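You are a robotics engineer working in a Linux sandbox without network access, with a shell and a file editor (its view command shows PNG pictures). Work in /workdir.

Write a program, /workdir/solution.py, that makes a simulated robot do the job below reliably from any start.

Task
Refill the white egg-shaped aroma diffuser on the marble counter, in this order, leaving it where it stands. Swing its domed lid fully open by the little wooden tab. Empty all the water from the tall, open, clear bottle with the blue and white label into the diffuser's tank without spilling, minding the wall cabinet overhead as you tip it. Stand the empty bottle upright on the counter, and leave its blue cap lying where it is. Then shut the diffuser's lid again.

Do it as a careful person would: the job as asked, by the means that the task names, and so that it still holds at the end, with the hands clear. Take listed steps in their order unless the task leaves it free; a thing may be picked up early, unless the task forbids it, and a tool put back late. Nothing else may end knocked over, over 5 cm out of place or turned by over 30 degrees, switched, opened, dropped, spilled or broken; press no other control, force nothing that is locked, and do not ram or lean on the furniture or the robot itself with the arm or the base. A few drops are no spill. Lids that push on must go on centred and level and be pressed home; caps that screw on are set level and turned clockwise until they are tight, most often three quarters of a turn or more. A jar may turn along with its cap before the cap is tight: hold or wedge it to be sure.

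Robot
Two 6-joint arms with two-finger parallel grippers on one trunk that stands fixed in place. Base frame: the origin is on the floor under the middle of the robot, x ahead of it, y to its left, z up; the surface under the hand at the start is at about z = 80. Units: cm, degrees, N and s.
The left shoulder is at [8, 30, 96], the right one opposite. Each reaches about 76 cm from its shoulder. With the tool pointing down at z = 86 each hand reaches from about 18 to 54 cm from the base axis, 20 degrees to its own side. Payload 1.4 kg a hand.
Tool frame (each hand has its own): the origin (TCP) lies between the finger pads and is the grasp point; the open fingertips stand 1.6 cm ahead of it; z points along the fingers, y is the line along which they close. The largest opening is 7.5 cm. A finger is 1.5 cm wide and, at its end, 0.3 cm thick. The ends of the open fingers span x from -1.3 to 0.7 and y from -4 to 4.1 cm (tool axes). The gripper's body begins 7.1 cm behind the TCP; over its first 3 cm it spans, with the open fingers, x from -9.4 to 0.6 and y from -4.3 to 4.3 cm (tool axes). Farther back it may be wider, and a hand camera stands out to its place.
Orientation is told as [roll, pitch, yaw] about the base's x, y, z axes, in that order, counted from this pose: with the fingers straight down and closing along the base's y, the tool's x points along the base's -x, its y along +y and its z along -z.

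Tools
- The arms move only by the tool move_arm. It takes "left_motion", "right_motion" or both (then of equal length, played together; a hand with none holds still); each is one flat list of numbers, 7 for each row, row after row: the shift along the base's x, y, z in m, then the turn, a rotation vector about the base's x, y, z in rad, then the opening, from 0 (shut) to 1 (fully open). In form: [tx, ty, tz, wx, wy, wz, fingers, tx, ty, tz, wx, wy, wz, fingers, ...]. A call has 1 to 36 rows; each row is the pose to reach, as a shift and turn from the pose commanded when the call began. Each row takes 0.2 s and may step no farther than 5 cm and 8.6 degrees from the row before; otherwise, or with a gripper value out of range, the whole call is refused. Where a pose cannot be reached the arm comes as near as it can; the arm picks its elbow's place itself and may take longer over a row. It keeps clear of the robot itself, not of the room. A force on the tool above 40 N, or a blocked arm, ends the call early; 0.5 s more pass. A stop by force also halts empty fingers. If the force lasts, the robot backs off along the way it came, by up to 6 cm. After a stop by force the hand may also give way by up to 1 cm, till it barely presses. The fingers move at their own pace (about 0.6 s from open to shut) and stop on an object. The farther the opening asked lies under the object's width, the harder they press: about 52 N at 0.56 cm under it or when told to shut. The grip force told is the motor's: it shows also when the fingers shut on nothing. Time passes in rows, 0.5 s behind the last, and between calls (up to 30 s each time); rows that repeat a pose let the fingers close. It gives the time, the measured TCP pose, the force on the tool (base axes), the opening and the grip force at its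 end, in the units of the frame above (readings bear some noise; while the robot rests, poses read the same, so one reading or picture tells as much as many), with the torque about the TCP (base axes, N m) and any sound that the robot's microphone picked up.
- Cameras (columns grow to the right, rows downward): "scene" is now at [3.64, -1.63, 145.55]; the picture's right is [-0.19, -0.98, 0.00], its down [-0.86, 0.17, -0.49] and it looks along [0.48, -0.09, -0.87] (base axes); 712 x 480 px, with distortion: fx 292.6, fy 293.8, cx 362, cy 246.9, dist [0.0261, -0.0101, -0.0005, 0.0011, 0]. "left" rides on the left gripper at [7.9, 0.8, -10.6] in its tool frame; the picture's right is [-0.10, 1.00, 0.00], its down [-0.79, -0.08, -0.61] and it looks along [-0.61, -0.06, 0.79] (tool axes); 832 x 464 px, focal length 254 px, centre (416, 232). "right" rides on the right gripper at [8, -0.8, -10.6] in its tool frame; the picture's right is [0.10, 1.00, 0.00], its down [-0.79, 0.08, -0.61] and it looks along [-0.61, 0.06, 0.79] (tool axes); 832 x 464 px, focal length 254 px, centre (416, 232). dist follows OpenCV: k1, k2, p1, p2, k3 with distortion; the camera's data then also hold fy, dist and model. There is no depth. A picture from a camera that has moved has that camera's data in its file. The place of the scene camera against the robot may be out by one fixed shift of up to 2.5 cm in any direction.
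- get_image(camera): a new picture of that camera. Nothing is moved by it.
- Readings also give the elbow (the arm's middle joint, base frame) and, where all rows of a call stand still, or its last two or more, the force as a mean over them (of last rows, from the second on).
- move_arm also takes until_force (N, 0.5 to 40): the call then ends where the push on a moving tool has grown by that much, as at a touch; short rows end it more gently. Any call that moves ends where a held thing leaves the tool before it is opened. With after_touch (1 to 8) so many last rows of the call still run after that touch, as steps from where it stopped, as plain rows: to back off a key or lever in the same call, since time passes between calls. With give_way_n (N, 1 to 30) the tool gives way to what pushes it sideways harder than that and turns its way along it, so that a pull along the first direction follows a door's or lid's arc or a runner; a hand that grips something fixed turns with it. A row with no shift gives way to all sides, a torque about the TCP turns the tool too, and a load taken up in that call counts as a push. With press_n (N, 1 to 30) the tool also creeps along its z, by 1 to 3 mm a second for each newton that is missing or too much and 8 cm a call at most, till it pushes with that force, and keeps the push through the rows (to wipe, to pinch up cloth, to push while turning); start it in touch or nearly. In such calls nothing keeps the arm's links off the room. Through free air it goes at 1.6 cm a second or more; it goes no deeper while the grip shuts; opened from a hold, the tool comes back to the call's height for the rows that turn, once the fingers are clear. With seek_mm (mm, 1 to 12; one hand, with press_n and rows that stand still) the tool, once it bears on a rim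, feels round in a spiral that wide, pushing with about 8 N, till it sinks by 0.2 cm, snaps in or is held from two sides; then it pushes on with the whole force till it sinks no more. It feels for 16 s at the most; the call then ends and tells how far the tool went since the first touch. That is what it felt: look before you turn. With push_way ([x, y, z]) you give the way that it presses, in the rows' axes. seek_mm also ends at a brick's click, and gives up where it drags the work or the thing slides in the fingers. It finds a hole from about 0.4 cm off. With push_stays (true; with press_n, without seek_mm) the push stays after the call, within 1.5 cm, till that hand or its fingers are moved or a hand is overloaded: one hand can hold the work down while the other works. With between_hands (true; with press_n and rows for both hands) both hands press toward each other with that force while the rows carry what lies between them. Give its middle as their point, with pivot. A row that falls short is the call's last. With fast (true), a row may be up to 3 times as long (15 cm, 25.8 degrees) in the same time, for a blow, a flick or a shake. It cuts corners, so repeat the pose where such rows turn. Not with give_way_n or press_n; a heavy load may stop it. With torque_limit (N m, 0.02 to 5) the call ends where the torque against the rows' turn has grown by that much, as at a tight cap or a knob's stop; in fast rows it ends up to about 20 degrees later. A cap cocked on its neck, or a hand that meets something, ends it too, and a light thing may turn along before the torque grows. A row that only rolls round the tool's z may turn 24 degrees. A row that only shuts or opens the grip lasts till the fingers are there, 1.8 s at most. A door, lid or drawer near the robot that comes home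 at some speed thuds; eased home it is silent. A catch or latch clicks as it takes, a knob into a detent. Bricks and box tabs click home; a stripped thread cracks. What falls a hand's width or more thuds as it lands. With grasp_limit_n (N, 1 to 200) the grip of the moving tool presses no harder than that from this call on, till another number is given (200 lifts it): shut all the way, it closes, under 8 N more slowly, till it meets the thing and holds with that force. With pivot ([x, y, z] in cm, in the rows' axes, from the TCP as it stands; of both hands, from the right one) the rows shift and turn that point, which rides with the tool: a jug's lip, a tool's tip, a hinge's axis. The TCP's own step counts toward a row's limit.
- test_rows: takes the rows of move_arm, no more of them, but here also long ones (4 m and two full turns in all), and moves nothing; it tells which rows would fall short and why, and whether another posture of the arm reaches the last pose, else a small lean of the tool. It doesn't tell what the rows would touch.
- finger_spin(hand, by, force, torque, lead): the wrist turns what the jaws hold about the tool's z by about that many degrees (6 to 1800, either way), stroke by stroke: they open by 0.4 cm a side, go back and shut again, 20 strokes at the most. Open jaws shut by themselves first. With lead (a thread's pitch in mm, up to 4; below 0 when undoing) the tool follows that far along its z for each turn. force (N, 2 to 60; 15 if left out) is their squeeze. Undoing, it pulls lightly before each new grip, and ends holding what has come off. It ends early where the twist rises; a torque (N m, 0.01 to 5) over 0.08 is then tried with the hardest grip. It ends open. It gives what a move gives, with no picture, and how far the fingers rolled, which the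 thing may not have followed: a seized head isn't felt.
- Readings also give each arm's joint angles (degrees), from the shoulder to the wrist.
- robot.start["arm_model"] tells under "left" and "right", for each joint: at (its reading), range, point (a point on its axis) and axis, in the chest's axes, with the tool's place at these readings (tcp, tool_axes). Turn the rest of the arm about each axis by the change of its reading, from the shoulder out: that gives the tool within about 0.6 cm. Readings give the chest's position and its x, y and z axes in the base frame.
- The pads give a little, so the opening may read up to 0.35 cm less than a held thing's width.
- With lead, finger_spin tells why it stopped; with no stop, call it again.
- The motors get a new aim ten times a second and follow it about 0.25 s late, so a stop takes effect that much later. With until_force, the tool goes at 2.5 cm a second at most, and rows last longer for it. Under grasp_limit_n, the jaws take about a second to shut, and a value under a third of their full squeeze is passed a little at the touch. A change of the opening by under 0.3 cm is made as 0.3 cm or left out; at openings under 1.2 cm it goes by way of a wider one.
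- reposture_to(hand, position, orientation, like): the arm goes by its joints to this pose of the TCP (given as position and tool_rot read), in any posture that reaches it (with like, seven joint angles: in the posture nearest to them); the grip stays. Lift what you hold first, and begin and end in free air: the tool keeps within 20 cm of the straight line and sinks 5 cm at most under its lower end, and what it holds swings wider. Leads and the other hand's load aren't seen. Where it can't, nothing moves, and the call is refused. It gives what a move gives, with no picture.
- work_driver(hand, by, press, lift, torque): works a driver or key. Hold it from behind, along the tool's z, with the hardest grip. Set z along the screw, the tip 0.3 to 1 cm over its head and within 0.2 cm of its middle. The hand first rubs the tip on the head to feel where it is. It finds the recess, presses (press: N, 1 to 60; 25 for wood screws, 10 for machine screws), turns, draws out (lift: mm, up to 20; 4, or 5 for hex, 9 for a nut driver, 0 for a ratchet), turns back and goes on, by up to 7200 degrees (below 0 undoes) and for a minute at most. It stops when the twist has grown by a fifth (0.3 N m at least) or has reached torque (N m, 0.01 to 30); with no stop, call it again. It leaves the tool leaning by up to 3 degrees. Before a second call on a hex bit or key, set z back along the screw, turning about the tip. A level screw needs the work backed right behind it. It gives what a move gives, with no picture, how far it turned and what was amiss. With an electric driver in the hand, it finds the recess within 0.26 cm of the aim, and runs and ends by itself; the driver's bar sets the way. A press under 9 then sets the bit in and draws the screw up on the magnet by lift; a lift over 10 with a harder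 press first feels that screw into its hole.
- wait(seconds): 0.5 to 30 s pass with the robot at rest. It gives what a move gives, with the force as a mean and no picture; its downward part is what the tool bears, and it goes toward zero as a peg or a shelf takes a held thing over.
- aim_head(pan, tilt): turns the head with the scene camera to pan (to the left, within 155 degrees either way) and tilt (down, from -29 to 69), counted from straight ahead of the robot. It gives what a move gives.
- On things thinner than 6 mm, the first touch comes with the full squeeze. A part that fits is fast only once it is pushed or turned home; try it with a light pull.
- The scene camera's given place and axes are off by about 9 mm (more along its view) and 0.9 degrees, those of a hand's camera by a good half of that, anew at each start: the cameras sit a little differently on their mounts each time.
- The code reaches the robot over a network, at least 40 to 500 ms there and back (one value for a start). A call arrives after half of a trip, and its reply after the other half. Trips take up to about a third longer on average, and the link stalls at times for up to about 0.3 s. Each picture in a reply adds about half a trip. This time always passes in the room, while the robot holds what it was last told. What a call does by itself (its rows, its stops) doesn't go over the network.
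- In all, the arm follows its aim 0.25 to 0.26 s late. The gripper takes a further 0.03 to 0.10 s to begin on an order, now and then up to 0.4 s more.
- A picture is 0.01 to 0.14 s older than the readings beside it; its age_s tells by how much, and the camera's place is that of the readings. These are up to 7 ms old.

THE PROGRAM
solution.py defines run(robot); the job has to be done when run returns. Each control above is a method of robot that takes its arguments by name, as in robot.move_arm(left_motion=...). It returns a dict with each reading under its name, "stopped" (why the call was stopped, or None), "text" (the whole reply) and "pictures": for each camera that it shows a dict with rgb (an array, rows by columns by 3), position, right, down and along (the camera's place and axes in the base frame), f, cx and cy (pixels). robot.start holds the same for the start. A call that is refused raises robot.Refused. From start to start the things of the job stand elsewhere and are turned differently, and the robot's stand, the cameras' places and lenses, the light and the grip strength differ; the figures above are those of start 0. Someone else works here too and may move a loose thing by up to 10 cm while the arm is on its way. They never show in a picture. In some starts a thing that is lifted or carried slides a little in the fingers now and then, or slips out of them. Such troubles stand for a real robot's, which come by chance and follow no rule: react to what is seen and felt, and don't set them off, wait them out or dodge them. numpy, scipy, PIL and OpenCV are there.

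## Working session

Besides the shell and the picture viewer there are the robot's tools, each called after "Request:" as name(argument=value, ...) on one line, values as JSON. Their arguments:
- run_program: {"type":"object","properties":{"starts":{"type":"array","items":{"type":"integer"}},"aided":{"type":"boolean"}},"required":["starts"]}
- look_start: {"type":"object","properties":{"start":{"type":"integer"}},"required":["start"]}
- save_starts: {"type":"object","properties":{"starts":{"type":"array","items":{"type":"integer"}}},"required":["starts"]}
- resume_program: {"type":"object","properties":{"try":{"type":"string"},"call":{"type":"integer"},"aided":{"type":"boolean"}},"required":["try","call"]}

Start 0 reads:
clock: 0.0
left_position: [39.72, 29.78, 88.47]
left_tool_rot: [-0.4, -0.1, -0.5]
left_contact_force: [0.1, -0.6, -0.2]
left_torque: [-0.04, 0.01, 0.0]
left_gripper_width: 7.5
left_grasp_force: 0.0
left_joint angles: [0.2, 26.8, 0.0, 93.3, 59.9, 89.6, -0.3]
left_elbow: [19.91, 29.9, 119.6]
right_position: [39.64, -30.25, 88.42]
right_tool_rot: [-0.4, 0.1, 0.0]
right_contact_force: [0.2, -0.1, 0.4]
right_torque: [-0.02, -0.02, -0.03]
right_gripper_width: 7.5
right_grasp_force: 0.1
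right_joint angles: [-0.2, 26.7, 0.0, 93.5, 59.8, 90.4, -0.2]
right_elbow: [19.89, -30.0, 119.6]
chest position: [-0.0, 0.0, 96.0]
chest axes: [[1.0, 0.0, 0.0], [0.0, 1.0, 0.0], [0.0, 0.0, 1.0]]
head pan, tilt: [-11.2, 60.9]
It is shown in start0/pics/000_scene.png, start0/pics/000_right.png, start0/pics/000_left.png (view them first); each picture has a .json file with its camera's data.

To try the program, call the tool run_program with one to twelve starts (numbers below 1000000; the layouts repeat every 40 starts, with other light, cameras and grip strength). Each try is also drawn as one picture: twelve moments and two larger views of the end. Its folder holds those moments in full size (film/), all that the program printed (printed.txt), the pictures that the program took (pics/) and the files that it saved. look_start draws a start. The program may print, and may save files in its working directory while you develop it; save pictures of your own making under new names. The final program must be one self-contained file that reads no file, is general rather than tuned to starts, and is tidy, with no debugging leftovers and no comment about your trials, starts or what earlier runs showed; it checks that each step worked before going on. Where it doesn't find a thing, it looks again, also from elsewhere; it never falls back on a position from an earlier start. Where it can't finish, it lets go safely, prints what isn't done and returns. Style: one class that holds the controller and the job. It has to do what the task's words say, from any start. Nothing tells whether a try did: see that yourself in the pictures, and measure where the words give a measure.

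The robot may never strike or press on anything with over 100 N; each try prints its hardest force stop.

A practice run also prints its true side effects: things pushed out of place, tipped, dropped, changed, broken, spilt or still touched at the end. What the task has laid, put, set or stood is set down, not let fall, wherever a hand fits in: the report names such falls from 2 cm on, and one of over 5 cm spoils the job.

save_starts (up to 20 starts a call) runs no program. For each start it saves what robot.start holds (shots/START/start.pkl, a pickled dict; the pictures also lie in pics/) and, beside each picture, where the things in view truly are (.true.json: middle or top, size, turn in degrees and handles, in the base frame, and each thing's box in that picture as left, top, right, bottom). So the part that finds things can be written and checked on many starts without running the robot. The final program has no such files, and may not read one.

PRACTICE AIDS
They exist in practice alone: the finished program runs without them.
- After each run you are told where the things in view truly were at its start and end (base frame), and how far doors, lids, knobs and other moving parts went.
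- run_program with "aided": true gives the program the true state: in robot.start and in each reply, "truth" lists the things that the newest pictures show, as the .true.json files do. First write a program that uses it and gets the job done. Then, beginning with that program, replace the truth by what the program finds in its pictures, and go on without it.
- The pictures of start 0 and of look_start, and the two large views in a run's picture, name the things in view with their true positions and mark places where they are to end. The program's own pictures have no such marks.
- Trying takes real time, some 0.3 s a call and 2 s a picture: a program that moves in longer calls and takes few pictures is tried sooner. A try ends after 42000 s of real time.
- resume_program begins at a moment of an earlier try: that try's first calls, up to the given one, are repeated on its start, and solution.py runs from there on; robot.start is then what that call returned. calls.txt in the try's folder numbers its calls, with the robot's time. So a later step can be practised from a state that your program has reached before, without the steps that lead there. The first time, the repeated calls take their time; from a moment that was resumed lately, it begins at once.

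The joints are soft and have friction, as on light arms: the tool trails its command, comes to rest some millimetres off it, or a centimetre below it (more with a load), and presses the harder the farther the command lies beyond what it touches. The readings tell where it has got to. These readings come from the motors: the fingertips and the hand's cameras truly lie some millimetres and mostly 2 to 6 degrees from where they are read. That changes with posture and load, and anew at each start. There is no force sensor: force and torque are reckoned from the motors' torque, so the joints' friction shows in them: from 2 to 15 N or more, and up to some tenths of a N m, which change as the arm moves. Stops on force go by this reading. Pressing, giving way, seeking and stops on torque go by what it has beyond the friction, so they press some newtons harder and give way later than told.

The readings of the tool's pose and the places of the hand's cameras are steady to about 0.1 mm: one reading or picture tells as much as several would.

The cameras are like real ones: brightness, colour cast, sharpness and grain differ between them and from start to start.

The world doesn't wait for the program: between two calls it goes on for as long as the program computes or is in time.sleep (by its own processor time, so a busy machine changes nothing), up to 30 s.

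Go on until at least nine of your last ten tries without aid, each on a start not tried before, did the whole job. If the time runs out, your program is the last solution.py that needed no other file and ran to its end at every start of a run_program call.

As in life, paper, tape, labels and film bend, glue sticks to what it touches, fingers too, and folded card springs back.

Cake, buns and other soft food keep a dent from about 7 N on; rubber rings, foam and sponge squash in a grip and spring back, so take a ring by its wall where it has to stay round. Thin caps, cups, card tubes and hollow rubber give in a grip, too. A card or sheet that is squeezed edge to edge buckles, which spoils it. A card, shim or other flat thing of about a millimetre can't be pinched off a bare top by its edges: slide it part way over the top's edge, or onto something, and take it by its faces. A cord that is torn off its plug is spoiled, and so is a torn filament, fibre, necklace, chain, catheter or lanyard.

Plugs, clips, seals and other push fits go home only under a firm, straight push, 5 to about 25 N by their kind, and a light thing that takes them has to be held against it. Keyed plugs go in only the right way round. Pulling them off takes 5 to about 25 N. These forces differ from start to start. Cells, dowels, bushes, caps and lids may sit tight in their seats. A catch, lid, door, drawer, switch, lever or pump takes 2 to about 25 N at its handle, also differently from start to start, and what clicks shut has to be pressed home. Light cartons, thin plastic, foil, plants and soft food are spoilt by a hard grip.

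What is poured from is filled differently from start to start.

```bash
cd /workdir; ls -laR . | head -50; cat start0/pics/*.json; nproc; free -g; python3 -c "import cv2, scipy, numpy, sys; print(cv2.__version__, scipy.__version__, numpy.__version__, sys.version)"; pip list 2>/dev/null
```

```text
.:
total 16
drwxr-xr-x  4 agent agent 4096 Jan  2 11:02 .
drwxr-xr-x 22 root  root  4096 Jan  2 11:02 ..
drwxr-xr-x  2 agent agent 4096 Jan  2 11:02 pics
drwxr-xr-x  3 agent agent 4096 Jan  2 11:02 start0

./pics:
total 8
drwxr-xr-x 2 agent agent 4096 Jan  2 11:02 .
drwxr-xr-x 4 agent agent 4096 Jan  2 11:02 ..

./start0:
total 12
drwxr-xr-x 3 agent agent 4096 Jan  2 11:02 .
drwxr-xr-x 4 agent agent 4096 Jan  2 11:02 ..
drwxr-xr-x 2 agent agent 4096 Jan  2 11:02 pics

./start0/pics:
total 1508
drwxr-xr-x 2 agent agent   4096 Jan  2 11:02 .
drwxr-xr-x 3 agent agent   4096 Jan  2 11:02 ..
-rw-r--r-- 1 agent agent    196 Jan  1  1970 000_left.json
-rw-r--r-- 1 agent agent 564711 Jan  1  1970 000_left.png
-rw-r--r-- 1 agent agent    195 Jan  1  1970 000_right.json
-rw-r--r-- 1 agent agent 517907 Jan  1  1970 000_right.png
-rw-r--r-- 1 agent agent    273 Jan  1  1970 000_scene.json
-rw-r--r-- 1 agent agent 435991 Jan  1  1970 000_scene.png
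{"position": [31.79, 30.78, 99.09], "right": [0.1042, 0.9945, -0.008], "down": [0.7866, -0.0774, 0.6125], "along": [0.6086, -0.0702, -0.7904], "f": 253.6, "cx": 416.0, "cy": 232.0, "age_s": 0.071}{"position": [31.65, -30.93, 98.93], "right": [-0.0994, 0.995, -0.0076], "down": [0.7884, 0.0834, 0.6095], "along": [0.607, 0.0545, -0.7928], "f": 253.6, "cx": 416.0, "cy": 232.0, "age_s": 0.085}{"position": [3.64, -1.63, 145.55], "right": [-0.1943, -0.9809, 0.0], "down": [-0.8567, 0.1697, -0.487], "along": [0.4778, -0.0946, -0.8734], "f": 292.6, "cx": 362.0, "cy": 246.9, "fy": 293.8, "dist": [0.0261, -0.0101, -0.0005, 0.0011, 0], "model": "radial", "age_s": 0.07}2
               total        used        free      shared  buff/cache   available
Mem:               3           0           3           0           0           3
Swap:              0           0           0
4.12.0 1.16.1 2.3.5 3.13.15 (main, Aug  5 2026, 12:25:43) [GCC 15.3.0]
```

View /workdir/start0/pics/000_scene.png

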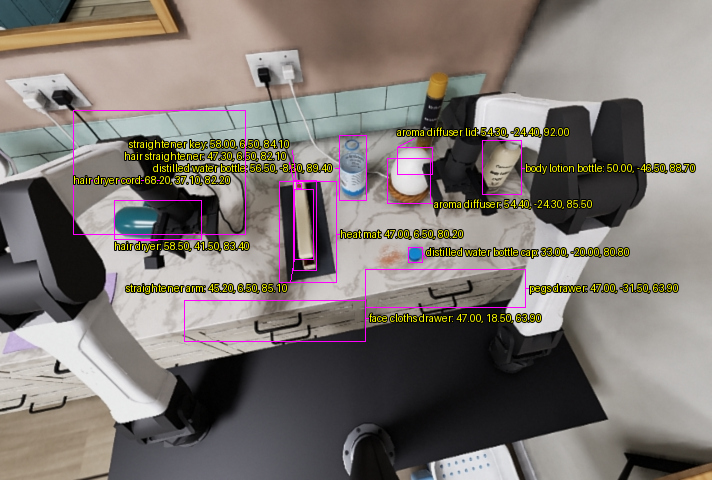

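View /workdir/start0/pics/000_right.png

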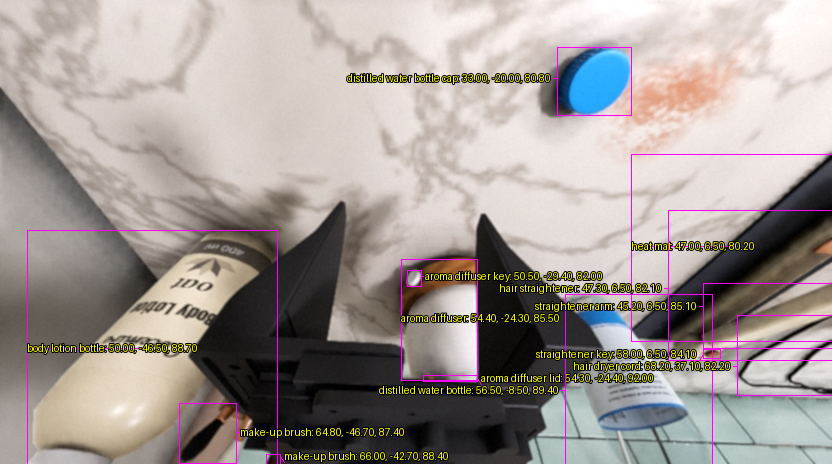

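View /workdir/start0/pics/000_left.png

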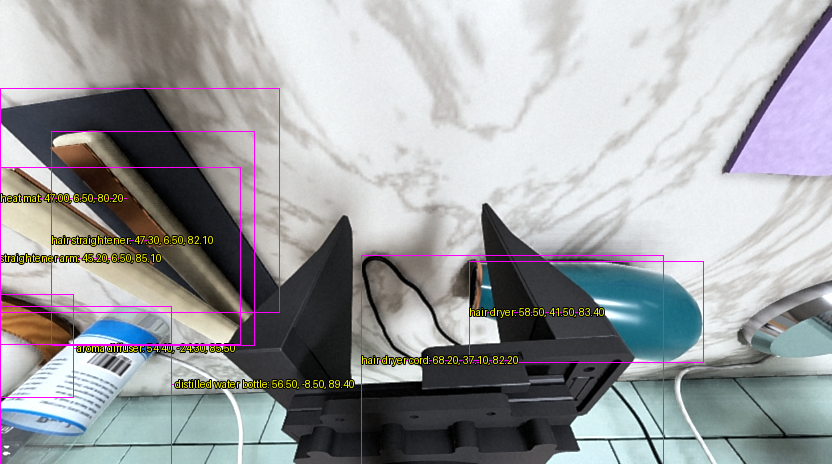

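Request:
save_starts(starts=[0,1,2,3,4,5,6,7,8,9,10,11,12,13,14,15,16,17,18,19])

```text
shots/0: start.pkl, pics/000_scene.true.json, pics/000_right.true.json, pics/000_left.true.json
shots/1: start.pkl, pics/000_scene.true.json, pics/000_right.true.json, pics/000_left.true.json
shots/2: start.pkl, pics/000_scene.true.json, pics/000_right.true.json, pics/000_left.true.json
shots/3: start.pkl, pics/000_scene.true.json, pics/000_right.true.json, pics/000_left.true.json
shots/4: start.pkl, pics/000_scene.true.json, pics/000_right.true.json, pics/000_left.true.json
shots/5: start.pkl, pics/000_scene.true.json, pics/000_right.true.json, pics/000_left.true.json
shots/6: start.pkl, pics/000_scene.true.json, pics/000_right.true.json, pics/000_left.true.json
shots/7: start.pkl, pics/000_scene.true.json, pics/000_right.true.json, pics/000_left.true.json
shots/8: start.pkl, pics/000_scene.true.json, pics/000_right.true.json, pics/000_left.true.json
shots/9: start.pkl, pics/000_scene.true.json, pics/000_right.true.json, pics/000_left.true.json
shots/10: start.pkl, pics/000_scene.true.json, pics/000_right.true.json, pics/000_left.true.json
shots/11: start.pkl, pics/000_scene.true.json, pics/000_right.true.json, pics/000_left.true.json
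shots/12: start.pkl, pics/000_scene.true.json, pics/000_right.true.json, pics/000_left.true.json
shots/13: start.pkl, pics/000_scene.true.json, pics/000_right.true.json, pics/000_left.true.json
shots/14: start.pkl, pics/000_scene.true.json, pics/000_right.true.json, pics/000_left.true.json
shots/15: start.pkl, pics/000_scene.true.json, pics/000_right.true.json, pics/000_left.true.json
shots/16: start.pkl, pics/000_scene.true.json, pics/000_right.true.json, pics/000_left.true.json
shots/17: start.pkl, pics/000_scene.true.json, pics/000_right.true.json, pics/000_left.true.json
shots/18: start.pkl, pics/000_scene.true.json, pics/000_right.true.json, pics/000_left.true.json
shots/19: start.pkl, pics/000_scene.true.json, pics/000_right.true.json, pics/000_left.true.json
```

```bash
cd /workdir; ls -R shots/0; cat shots/0/pics/000_scene.true.json; echo; python3 -c "
import pickle
s=pickle.load(open('shots/0/start.pkl','rb'))
for k,v in s.items():
    if k=='pictures':
        for c,p in v.items():
            print(c,{a:(b if a!='rgb' else b.shape) for a,b in p.items()})
    else: print(k,repr(v))
"
```

```text
shots/0:
pics
start.pkl

shots/0/pics:
000_left.json
000_left.png
000_left.true.json
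000_right.json
000_right.png
000_right.true.json
000_scene.json
000_scene.png
000_scene.true.json
{"time_s": 0.0, "things": [{"name": "aroma diffuser lid", "centre": [54.3, -24.4, 92.0], "handles": [[51.1, -28.6, 91.5]], "moves": "turns", "axis": [-0.8, 0.6, 0.0], "pivot": [57.3, -20.5, 91.1], "now": -0.0, "shut_open": [0.0, 105.0], "box": [397, 147, 432, 174]}, {"name": "distilled water bottle", "centre": [56.5, -8.5, 89.4], "size": [6.8, 6.8, 18.8], "yaw": 68.0, "tilt": 0, "foot_top_z": [80.0, 98.8], "box": [339, 135, 366, 200]}, {"name": "aroma diffuser", "centre": [54.4, -24.3, 85.5], "size": [12.4, 12.4, 11.0], "yaw": -37.0, "tilt": 0, "foot_top_z": [80.0, 91.0], "box": [387, 158, 430, 203]}, {"name": "aroma diffuser key", "centre": [50.5, -29.4, 82.0], "moves": "slides", "axis": [0.6, 0.8, 0.0], "now": -0.0, "shut_open": [0.0, 0.3]}, {"name": "distilled water bottle cap", "centre": [33.0, -20.0, 80.8], "size": [3.4, 3.4, 1.6], "yaw": 90.0, "tilt": 0, "foot_top_z": [80.0, 81.6], "box": [408, 247, 422, 262]}, {"name": "body lotion bottle", "centre": [50.0, -46.5, 88.7], "size": [6.8, 4.8, 17.4], "yaw": -100.0, "tilt": 0, "foot_top_z": [80.0, 97.4], "box": [482, 140, 521, 194]}, {"name": "hair dryer", "centre": [58.5, 41.5, 83.4], "size": [17.5, 19.6, 8.4], "yaw": -99.0, "tilt": 8, "foot_top_z": [77.7, 89.0], "box": [114, 200, 201, 239]}, {"name": "straightener arm", "centre": [45.2, 6.5, 85.1], "moves": "turns", "axis": [0.0, 1.0, 0.0], "pivot": [57.0, 6.5, 83.0], "now": 9.0, "shut_open": [0.0, 9.0], "box": [294, 189, 313, 259]}, {"name": "pegs drawer", "centre": [47.0, -31.5, 63.9], "handles": [[25.0, -31.5, 66.1]], "moves": "slides", "axis": [-1.0, 0.0, 0.0], "now": 0.0, "shut_open": [0.0, 39.0], "box": [365, 269, 525, 307]}, {"name": "heat mat", "centre": [47.0, 6.5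, 80.2], "size": [12.0, 30.0, 0.4], "yaw": -90.0, "tilt": 0, "foot_top_z": [80.0, 80.4], "box": [279, 181, 336, 282]}, {"name": "hair straightener", "centre": [47.3, 6.5, 82.1], "size": [3.2, 26.5, 3.4], "yaw": -90.0, "tilt": 0, "foot_top_z": [80.4, 83.8], "box": [293, 180, 316, 270]}, {"name": "face cloths drawer", "centre": [47.0, 18.5, 63.9], "handles": [[25.0, 18.5, 66.1]], "moves": "slides", "axis": [-1.0, 0.0, 0.0], "now": 0.0, "shut_open": [0.0, 39.0], "box": [184, 300, 365, 341]}, {"name": "make-up brush", "centre": [66.0, -42.7, 88.4], "size": [16.1, 2.2, 2.2], "yaw": 85.0, "tilt": 100, "foot_top_z": [80.3, 96.5]}, {"name": "make-up brush", "centre": [64.8, -46.7, 87.4], "size": [16.1, 1.6, 1.6], "yaw": -169.0, "tilt": 80, "foot_top_z": [80.0, 94.9]}, {"name": "straightener key", "centre": [58.0, 6.5, 84.1], "moves": "slides", "axis": [0.0, 0.0, -1.0], "now": -0.0, "shut_open": [0.0, 0.3], "box": [296, 183, 301, 188]}, {"name": "hair dryer cord", "centre": [68.2, 37.1, 82.2], "corners": [[48.5, 24.6, 80.3], [59.1, 22.5, 80.3], [77.3, 55.5, 98.5], [75.9, 55.6, 88.0]], "top_z": 100.4, "box": [73, 110, 245, 234]}]}
stopped None
text 'clock: 0.0\nleft_position: [39.72, 29.78, 88.47]\nleft_tool_rot: [-0.4, -0.1, -0.5]\nleft_contact_force: [0.1, -0.6, -0.2]\nleft_torque: [-0.04, 0.01, 0.0]\nleft_gripper_width: 7.5\nleft_grasp_force: 0.0\nleft_joint angles: [0.2, 26.8, 0.0, 93.3, 59.9, 89.6, -0.3]\nleft_elbow: [19.91, 29.9, 119.6]\nright_position: [39.64, -30.25, 88.42]\nright_tool_rot: [-0.4, 0.1, 0.0]\nright_contact_force: [0.2, -0.1, 0.4]\nright_torque: [-0.02, -0.02, -0.03]\nright_gripper_width: 7.5\nright_grasp_force: 0.1\nright_joint angles: [-0.2, 26.7, 0.0, 93.5, 59.8, 90.4, -0.2]\nright_elbow: [19.89, -30.0, 119.6]\nchest position: [-0.0, 0.0, 96.0]\nchest axes: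 [[1.0, 0.0, 0.0], [0.0, 1.0, 0.0], [0.0, 0.0, 1.0]]\nhead pan, tilt: [-11.2, 60.9]'
clock 0.0
left_position [39.72, 29.78, 88.47]
left_tool_rot [-0.4, -0.1, -0.5]
left_contact_force [0.1, -0.6, -0.2]
left_torque [-0.04, 0.01, 0.0]
left_gripper_width 7.5
left_grasp_force 0.0
left_joint angles [0.2, 26.8, 0.0, 93.3, 59.9, 89.6, -0.3]
left_elbow [19.91, 29.9, 119.6]
right_position [39.64, -30.25, 88.42]
right_tool_rot [-0.4, 0.1, 0.0]
right_contact_force [0.2, -0.1, 0.4]
right_torque [-0.02, -0.02, -0.03]
right_gripper_width 7.5
right_grasp_force 0.1
right_joint angles [-0.2, 26.7, 0.0, 93.5, 59.8, 90.4, -0.2]
right_elbow [19.89, -30.0, 119.6]
chest position [-0.0, 0.0, 96.0]
chest axes [[1.0, 0.0, 0.0], [0.0, 1.0, 0.0], [0.0, 0.0, 1.0]]
head pan, tilt [-11.2, 60.9]
scene {'position': array([  3.64,  -1.63, 145.55]), 'right': array([-0.1943, -0.9809,  0.    ]), 'down': array([-0.8567,  0.1697, -0.487 ]), 'along': array([ 0.4778, -0.0946, -0.8734]), 'f': 292.6, 'cx': 362.0, 'cy': 246.9, 'fy': 293.8, 'dist': array([ 0.0261, -0.0101, -0.0005,  0.0011,  0.    ]), 'model': 'radial', 'age_s': 0.07, 'rgb': (480, 712, 3)}
right {'position': array([ 31.65, -30.93,  98.93]), 'right': array([-0.0994,  0.995 , -0.0076]), 'down': array([0.7884, 0.0834, 0.6095]), 'along': array([ 0.607 ,  0.0545, -0.7928]), 'f': 253.6, 'cx': 416.0, 'cy': 232.0, 'age_s': 0.085, 'rgb': (464, 832, 3)}
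left {'position': array([31.79, 30.78, 99.09]), 'right': array([ 0.1042,  0.9945, -0.008 ]), 'down': array([ 0.7866, -0.0774,  0.6125]), 'along': array([ 0.6086, -0.0702, -0.7904]), 'f': 253.6, 'cx': 416.0, 'cy': 232.0, 'age_s': 0.071, 'rgb': (464, 832, 3)}
arm_model {'left': {'at': [0.25, 26.77, 0.0, 93.29, 59.88, 89.62, -0.25], 'range': [[-148.0, 173.0], [-88.0, 118.0], [0.0, 0.0], [2.0, 175.0], [-88.0, 88.0], [2.0, 178.0], [-118.0, 118.0]], 'point': [[6.0, 30.0, -4.09], [8.0, 29.99, 0.0], [8.0, 29.99, 0.0], [19.89, 29.94, 23.57], [44.1, 29.83, 16.49], [48.06, 29.82, 9.1], [44.11, 29.81, 5.56]], 'axis': [[0.0, 0.0, -1.0], [0.0043, 1.0, 0.0], [0.0, 0.0, 0.0], [0.0043, 1.0, 0.0], [0.0043, 1.0, 0.0], [1.0, -0.0043, 0.001], [-0.001, 0.0066, 1.0]], 'slides': [False, False, False, False, False, False, False], 'tcp': [39.73, 29.76, -7.54], 'tool_axes': [[-1.0, 0.0087, -0.0011], [0.0087, 0.9999, -0.0065], [0.001, -0.0066, -1.0]]}, 'right': {'at': [-0.21, 26.73, 0.0, 93.49, 59.84, 90.36, -0.22], 'range': [[-148.0, 173.0], [-88.0, 118.0], [0.0, 0.0], [2.0, 175.0], [-88.0, 88.0], [2.0, 178.0], [-118.0, 118.0]], 'point': [[6.0, -30.0, -4.09], [8.0, -30.0, 0.0], [8.0, -30.0, 0.0], [19.87, -30.05, 23.58], [44.06, -30.14, 16.43], [48.01, -30.16, 9.03], [44.05, -30.16, 5.5]], 'axis': [[0.0, 0.0, 1.0], [0.0037, 1.0, 0.0], [0.0, 0.0, 0.0], [0.0037, 1.0, 0.0], [0.0037, 1.0, 0.0], [-1.0, 0.0037, 0.0009], [-0.001, -0.0062, -1.0]], 'slides': [False, False, False, False, False, False, False], 'tcp': [39.64, -30.25, -7.59], 'tool_axes': [[-1.0, -0.0002, 0.001], [-0.0002, 1.0, -0.0062], [-0.001, -0.0062, -1.0]]}}
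```

Request:
save_starts(starts=[20,21,22,23,24,25,26,27,28,29,30,31,32,33,34,35,36,37,38,39])

```text
shots/20: start.pkl, pics/000_scene.true.json, pics/000_right.true.json, pics/000_left.true.json
shots/21: start.pkl, pics/000_scene.true.json, pics/000_right.true.json, pics/000_left.true.json
shots/22: start.pkl, pics/000_scene.true.json, pics/000_right.true.json, pics/000_left.true.json
shots/23: start.pkl, pics/000_scene.true.json, pics/000_right.true.json, pics/000_left.true.json
shots/24: start.pkl, pics/000_scene.true.json, pics/000_right.true.json, pics/000_left.true.json
shots/25: start.pkl, pics/000_scene.true.json, pics/000_right.true.json, pics/000_left.true.json
shots/26: start.pkl, pics/000_scene.true.json, pics/000_right.true.json, pics/000_left.true.json
shots/27: start.pkl, pics/000_scene.true.json, pics/000_right.true.json, pics/000_left.true.json
shots/28: start.pkl, pics/000_scene.true.json, pics/000_right.true.json, pics/000_left.true.json
shots/29: start.pkl, pics/000_scene.true.json, pics/000_right.true.json, pics/000_left.true.json
shots/30: start.pkl, pics/000_scene.true.json, pics/000_right.true.json, pics/000_left.true.json
shots/31: start.pkl, pics/000_scene.true.json, pics/000_right.true.json, pics/000_left.true.json
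shots/32: start.pkl, pics/000_scene.true.json, pics/000_right.true.json, pics/000_left.true.json
shots/33: start.pkl, pics/000_scene.true.json, pics/000_right.true.json, pics/000_left.true.json
shots/34: start.pkl, pics/000_scene.true.json, pics/000_right.true.json, pics/000_left.true.json
shots/35: start.pkl, pics/000_scene.true.json, pics/000_right.true.json, pics/000_left.true.json
shots/36: start.pkl, pics/000_scene.true.json, pics/000_right.true.json, pics/000_left.true.json
shots/37: start.pkl, pics/000_scene.true.json, pics/000_right.true.json, pics/000_left.true.json
shots/38: start.pkl, pics/000_scene.true.json, pics/000_right.true.json, pics/000_left.true.json
shots/39: start.pkl, pics/000_scene.true.json, pics/000_right.true.json, pics/000_left.true.json
```

```bash
cd /workdir; cat > tab.py <<'E'
import json,pickle,sys,glob,numpy as np
for s in range(40):
    try: st=pickle.load(open(f'shots/{s}/start.pkl','rb'))
    except: continue
    T={}
    for c in ['scene','left','right']:
        for t in json.load(open(f'shots/{s}/pics/000_{c}.true.json'))['things']:
            T.setdefault(t['name'],t)
    d=T['aroma diffuser'];l=T['aroma diffuser lid'];b=T['distilled water bottle'];c=T.get('distilled water bottle cap',{})
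    print(s,'D',d['centre'],d['size'],d['yaw'],'H',l['handles'][0],'P',l['pivot'],l['shut_open'],'B',b['centre'],b['size'],'cap',c.get('centre'),st['head pan, tilt'],st['right_position'])
E
python3 tab.py
```

```text
0 D [54.4, -24.3, 85.5] [12.4, 12.4, 11.0] -37.0 H [51.1, -28.6, 91.5] P [57.3, -20.5, 91.1] [0.0, 105.0] B [56.5, -8.5, 89.4] [6.8, 6.8, 18.8] cap [33.0, -20.0, 80.8] [-11.2, 60.9] [39.64, -30.25, 88.42]
1 D [68.6, -16.1, 85.5] [12.4, 12.4, 11.0] 156.0 H [70.8, -11.1, 91.5] P [66.7, -20.5, 91.1] [0.0, 105.0] B [47.4, -13.7, 89.4] [6.8, 6.8, 18.8] cap [28.0, -25.0, 80.8] [-29.4, 49.0] [39.68, -30.01, 88.46]
2 D [56.3, -16.0, 85.5] [12.4, 12.4, 11.0] -157.0 H [54.2, -11.0, 91.5] P [58.1, -20.4, 91.1] [0.0, 105.0] B [32.0, -11.4, 89.4] [6.8, 6.8, 18.8] cap [33.0, -20.0, 80.8] [-19.2, 55.9] [39.82, -30.23, 88.47]
3 D [49.2, -12.8, 85.5] [12.4, 12.4, 11.0] -59.0 H [44.6, -15.6, 91.5] P [53.3, -10.3, 91.1] [0.0, 105.0] B [35.6, 1.2, 89.4] [6.8, 6.8, 18.8] cap [28.0, -15.0, 80.8] [-26.8, 64.5] [39.75, -30.22, 88.46]
4 D [67.0, -9.3, 85.5] [12.4, 12.4, 11.0] -152.0 H [64.5, -4.5, 91.5] P [69.2, -13.6, 91.1] [0.0, 105.0] B [40.3, -12.0, 89.4] [6.8, 6.8, 18.8] cap [33.0, -20.0, 80.8] [-34.0, 52.0] [39.75, -30.1, 88.43]
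5 D [68.8, -10.8, 85.5] [12.4, 12.4, 11.0] 22.0 H [70.8, -15.8, 91.5] P [67.0, -6.3, 91.1] [0.0, 105.0] B [52.8, -15.2, 89.4] [6.8, 6.8, 18.8] cap [33.0, -20.0, 80.8] [-22.5, 44.6] [39.59, -29.78, 88.41]
6 D [61.3, -9.5, 85.5] [12.4, 12.4, 11.0] 167.0 H [62.5, -4.2, 91.5] P [60.3, -14.2, 91.1] [0.0, 105.0] B [43.8, -4.2, 89.4] [6.8, 6.8, 18.8] cap [28.0, -15.0, 80.8] [-28.7, 47.2] [39.75, -29.79, 88.38]
7 D [67.6, -10.0, 85.5] [12.4, 12.4, 11.0] -6.0 H [67.1, -15.4, 91.5] P [68.1, -5.2, 91.1] [0.0, 105.0] B [47.9, 0.1, 89.4] [6.8, 6.8, 18.8] cap [28.0, -15.0, 80.8] [-30.5, 49.5] [39.79, -30.33, 88.42]
8 D [60.2, -7.2, 85.5] [12.4, 12.4, 11.0] -82.0 H [54.9, -7.9, 91.5] P [65.0, -6.6, 91.1] [0.0, 105.0] B [41.3, -14.8, 89.4] [6.8, 6.8, 18.8] cap [28.0, -15.0, 80.8] [-17.5, 54.4] [39.76, -29.97, 88.47]
9 D [58.1, -16.4, 85.5] [12.4, 12.4, 11.0] -68.0 H [53.1, -18.4, 91.5] P [62.6, -14.6, 91.1] [0.0, 105.0] B [42.2, -25.5, 89.4] [6.8, 6.8, 18.8] cap [28.0, -25.0, 80.8] [-41.4, 56.8] [49.72, -30.22, 87.72]
10 D [71.2, -9.5, 85.5] [12.4, 12.4, 11.0] 14.0 H [72.5, -14.7, 91.5] P [70.0, -4.8, 91.1] [0.0, 105.0] B [39.6, -4.6, 89.4] [6.8, 6.8, 18.8] cap [33.0, -20.0, 80.8] [-13.5, 46.6] [39.86, -30.02, 88.46]
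11 D [65.8, -13.9, 85.5] [12.4, 12.4, 11.0] 126.0 H [70.2, -10.7, 91.5] P [61.9, -16.7, 91.1] [0.0, 105.0] B [36.1, -1.0, 89.4] [6.8, 6.8, 18.8] cap [28.0, -15.0, 80.8] [-28.6, 56.2] [39.69, -30.07, 88.42]
12 D [57.9, -23.6, 85.5] [12.4, 12.4, 11.0] 67.0 H [62.8, -25.7, 91.5] P [53.5, -21.6, 91.1] [0.0, 105.0] B [43.3, -18.8, 89.4] [6.8, 6.8, 18.8] cap [33.0, -20.0, 80.8] [-41.8, 56.2] [39.81, -29.91, 88.42]
13 D [72.9, -20.5, 85.5] [12.4, 12.4, 11.0] -124.0 H [68.4, -17.5, 91.5] P [76.9, -23.2, 91.1] [0.0, 105.0] B [44.2, -17.1, 89.4] [6.8, 6.8, 18.8] cap [33.0, -20.0, 80.8] [8.3, 53.9] [39.72, -29.76, 88.42]
14 D [57.2, -14.9, 85.5] [12.4, 12.4, 11.0] -96.0 H [51.8, -14.4, 91.5] P [62.0, -15.4, 91.1] [0.0, 105.0] B [32.8, -5.0, 89.4] [6.8, 6.8, 18.8] cap [28.0, -15.0, 80.8] [-35.6, 52.7] [39.76, -29.67, 88.43]
15 D [68.9, -20.3, 85.5] [12.4, 12.4, 11.0] -172.0 H [68.2, -15.0, 91.5] P [69.6, -25.1, 91.1] [0.0, 105.0] B [35.0, -7.3, 89.4] [6.8, 6.8, 18.8] cap [33.0, -20.0, 80.8] [-23.8, 50.5] [39.77, -30.04, 88.49]
16 D [67.3, -13.6, 85.5] [12.4, 12.4, 11.0] 10.0 H [68.2, -18.9, 91.5] P [66.5, -8.9, 91.1] [0.0, 105.0] B [35.9, -18.7, 89.4] [6.8, 6.8, 18.8] cap [28.0, -20.0, 80.8] [-14.6, 47.7] [39.75, -30.19, 88.46]
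17 D [57.2, -7.7, 85.5] [12.4, 12.4, 11.0] 9.0 H [58.1, -13.0, 91.5] P [56.4, -3.0, 91.1] [0.0, 105.0] B [41.6, -8.0, 89.4] [6.8, 6.8, 18.8] cap [28.0, -10.0, 80.8] [-9.0, 49.1] [30.87, -29.81, 88.5]
18 D [71.8, -6.0, 85.5] [12.4, 12.4, 11.0] 2.0 H [72.0, -11.4, 91.5] P [71.6, -1.2, 91.1] [0.0, 105.0] B [36.2, -10.8, 89.4] [6.8, 6.8, 18.8] cap [33.0, -20.0, 80.8] [-26.8, 49.2] [39.78, -30.04, 88.5]
19 D [55.6, -7.3, 85.5] [12.4, 12.4, 11.0] 102.0 H [60.9, -6.2, 91.5] P [50.9, -8.3, 91.1] [0.0, 105.0] B [40.7, -8.5, 89.4] [6.8, 6.8, 18.8] cap [28.0, -15.0, 80.8] [-24.6, 45.5] [39.66, -29.95, 88.47]
20 D [67.1, -7.5, 85.5] [12.4, 12.4, 11.0] -12.0 H [66.0, -12.8, 91.5] P [68.1, -2.8, 91.1] [0.0, 105.0] B [51.7, -7.9, 89.4] [6.8, 6.8, 18.8] cap [33.0, -20.0, 80.8] [-19.6, 58.5] [39.73, -30.03, 88.44]
21 D [64.2, -8.2, 85.5] [12.4, 12.4, 11.0] -38.0 H [60.9, -12.5, 91.5] P [67.1, -4.4, 91.1] [0.0, 105.0] B [41.3, -7.9, 89.4] [6.8, 6.8, 18.8] cap [28.0, -15.0, 80.8] [-29.5, 49.5] [39.68, -29.77, 88.39]
22 D [65.0, -13.1, 85.5] [12.4, 12.4, 11.0] -105.0 H [59.8, -11.7, 91.5] P [69.6, -14.3, 91.1] [0.0, 105.0] B [38.0, -12.4, 89.4] [6.8, 6.8, 18.8] cap [33.0, -20.0, 80.8] [-14.7, 44.9] [39.75, -30.0, 88.43]
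23 D [55.5, -9.6, 85.5] [12.4, 12.4, 11.0] 0.0 H [55.5, -15.0, 91.5] P [55.5, -4.8, 91.1] [0.0, 105.0] B [39.9, -6.4, 89.4] [6.8, 6.8, 18.8] cap [28.0, -15.0, 80.8] [-24.5, 57.7] [39.69, -30.09, 88.47]
24 D [64.4, -11.3, 85.5] [12.4, 12.4, 11.0] 50.0 H [68.5, -14.8, 91.5] P [60.7, -8.2, 91.1] [0.0, 105.0] B [42.6, -17.9, 89.4] [6.8, 6.8, 18.8] cap [28.0, -20.0, 80.8] [-16.6, 51.0] [39.77, -30.08, 88.47]
25 D [62.1, -15.1, 85.5] [12.4, 12.4, 11.0] 31.0 H [64.9, -19.7, 91.5] P [59.6, -11.0, 91.1] [0.0, 105.0] B [43.6, -14.4, 89.4] [6.8, 6.8, 18.8] cap [28.0, -15.0, 80.8] [-39.7, 57.9] [39.73, -30.32, 88.43]
26 D [48.3, -16.5, 85.5] [12.4, 12.4, 11.0] -80.0 H [43.0, -17.4, 91.5] P [53.0, -15.7, 91.1] [0.0, 105.0] B [45.7, -3.6, 89.4] [6.8, 6.8, 18.8] cap [28.0, -15.0, 80.8] [-38.6, 63.3] [39.79, -30.27, 88.43]
27 D [59.3, -18.2, 85.7] [12.4, 12.4, 11.0] 101.0 H [64.9, -17.1, 91.5] P [54.8, -19.1, 91.5] [0.0, 105.0] B [29.8, -9.9, 89.4] [6.8, 6.8, 18.8] cap [33.0, -20.0, 80.8] [-15.6, 50.5] [39.62, -30.05, 88.43]
28 D [66.8, -7.7, 85.5] [12.4, 12.4, 11.0] 163.0 H [68.4, -2.5, 91.5] P [65.4, -12.3, 91.1] [0.0, 105.0] B [35.4, -15.4, 89.4] [6.8, 6.8, 18.8] cap [28.0, -15.0, 80.8] [-33.1, 48.3] [39.73, -30.23, 88.43]
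29 D [67.0, -7.4, 85.5] [12.4, 12.4, 11.0] 8.0 H [67.8, -12.7, 91.5] P [66.3, -2.6, 91.1] [0.0, 105.0] B [43.1, -15.6, 89.4] [6.8, 6.8, 18.8] cap [28.0, -15.0, 80.8] [-17.7, 51.3] [39.81, -30.0, 88.48]
30 D [53.9, -19.8, 85.5] [12.4, 12.4, 11.0] -20.0 H [52.0, -24.9, 91.5] P [55.6, -15.3, 91.1] [0.0, 105.0] B [39.2, -8.2, 89.4] [6.8, 6.8, 18.8] cap [33.0, -20.0, 80.8] [-32.7, 60.9] [39.62, -29.95, 88.42]
31 D [61.1, -9.2, 85.5] [12.4, 12.4, 11.0] -82.0 H [55.8, -9.9, 91.5] P [65.9, -8.6, 91.1] [0.0, 105.0] B [37.2, -11.9, 89.4] [6.8, 6.8, 18.8] cap [28.0, -15.0, 80.8] [-28.7, 61.1] [39.92, -30.1, 88.46]
32 D [59.6, -15.6, 85.5] [12.4, 12.4, 11.0] -90.0 H [54.2, -15.6, 91.5] P [64.4, -15.6, 91.1] [0.0, 105.0] B [34.0, -7.8, 89.4] [6.8, 6.8, 18.8] cap [33.0, -20.0, 80.8] [-11.8, 52.4] [39.67, -30.07, 88.46]
33 D [63.4, -10.2, 85.5] [12.4, 12.4, 11.0] 103.0 H [68.7, -8.9, 91.5] P [58.7, -11.3, 91.1] [0.0, 105.0] B [39.6, -14.1, 89.4] [6.8, 6.8, 18.8] cap [28.0, -15.0, 80.8] [-17.1, 55.5] [39.58, -30.2, 88.44]
34 D [63.5, -9.1, 85.5] [12.4, 12.4, 11.0] -112.0 H [58.5, -7.1, 91.5] P [68.0, -10.9, 91.1] [0.0, 105.0] B [45.8, -12.6, 89.4] [6.8, 6.8, 18.8] cap [33.0, -20.0, 80.8] [-36.4, 52.0] [39.77, -30.04, 88.45]
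35 D [67.7, -10.6, 85.5] [12.4, 12.4, 11.0] -136.0 H [64.0, -6.7, 91.5] P [71.0, -14.1, 91.1] [0.0, 105.0] B [36.5, -13.7, 89.4] [6.8, 6.8, 18.8] cap [28.0, -15.0, 80.8] [-18.5, 52.6] [39.75, -30.31, 88.47]
36 D [67.0, -9.9, 85.5] [12.4, 12.4, 11.0] -8.0 H [66.2, -15.2, 91.5] P [67.7, -5.1, 91.1] [0.0, 105.0] B [38.6, -11.0, 89.4] [6.8, 6.8, 18.8] cap [33.0, -20.0, 80.8] [-26.7, 46.9] [39.84, -30.21, 88.45]
37 D [63.4, -10.9, 85.5] [12.4, 12.4, 11.0] -79.0 H [58.1, -12.0, 91.5] P [68.1, -10.0, 91.1] [0.0, 105.0] B [36.6, -9.3, 89.4] [6.8, 6.8, 18.8] cap [28.0, -15.0, 80.8] [-13.2, 42.9] [39.76, -29.75, 88.44]
38 D [59.0, -13.2, 85.7] [12.4, 12.4, 11.0] 145.0 H [62.2, -8.5, 91.5] P [56.3, -16.8, 91.5] [0.0, 105.0] B [35.9, -12.5, 89.4] [6.8, 6.8, 18.8] cap [28.0, -15.0, 80.8] [-14.3, 49.6] [39.68, -30.29, 88.43]
39 D [54.7, -9.0, 85.5] [12.4, 12.4, 11.0] 14.0 H [56.0, -14.2, 91.5] P [53.5, -4.3, 91.1] [0.0, 105.0] B [42.7, 4.1, 89.4] [6.8, 6.8, 18.8] cap [28.0, -10.0, 80.8] [-18.0, 58.0] [30.56, -29.79, 88.46]
```

```bash
cd /workdir; mkdir -p v; cat > mont.py <<'E'
import cv2,numpy as np,sys
def mont(files,cols,out,scale=1.0,labels=None):
    ims=[cv2.imread(f) if isinstance(f,str) else f for f in files]
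    h=max(i.shape[0] for i in ims);w=max(i.shape[1] for i in ims)
    rows=(len(ims)+cols-1)//cols
    M=np.zeros((rows*h,cols*w,3),np.uint8)
    for k,i in enumerate(ims):
        i=i.copy()
        if labels: cv2.putText(i,str(labels[k]),(5,20),0,0.6,(0,255,255),2)
        M[k//cols*h:k//cols*h+i.shape[0],k%cols*w:k%cols*w+i.shape[1]]=i
    if scale!=1: M=cv2.resize(M,None,fx=scale,fy=scale,interpolation=cv2.INTER_AREA if scale<1 else cv2.INTER_CUBIC)
    cv2.imwrite(out,M)
E
python3 -c "
from mont import *
for k in range(2):
    r=list(range(1+6*k,7+6*k))
    mont([f'shots/{s}/pics/000_scene.png' for s in r],2,f'v/m{k}.png',labels=r)
"
```

```text
(no output)
```

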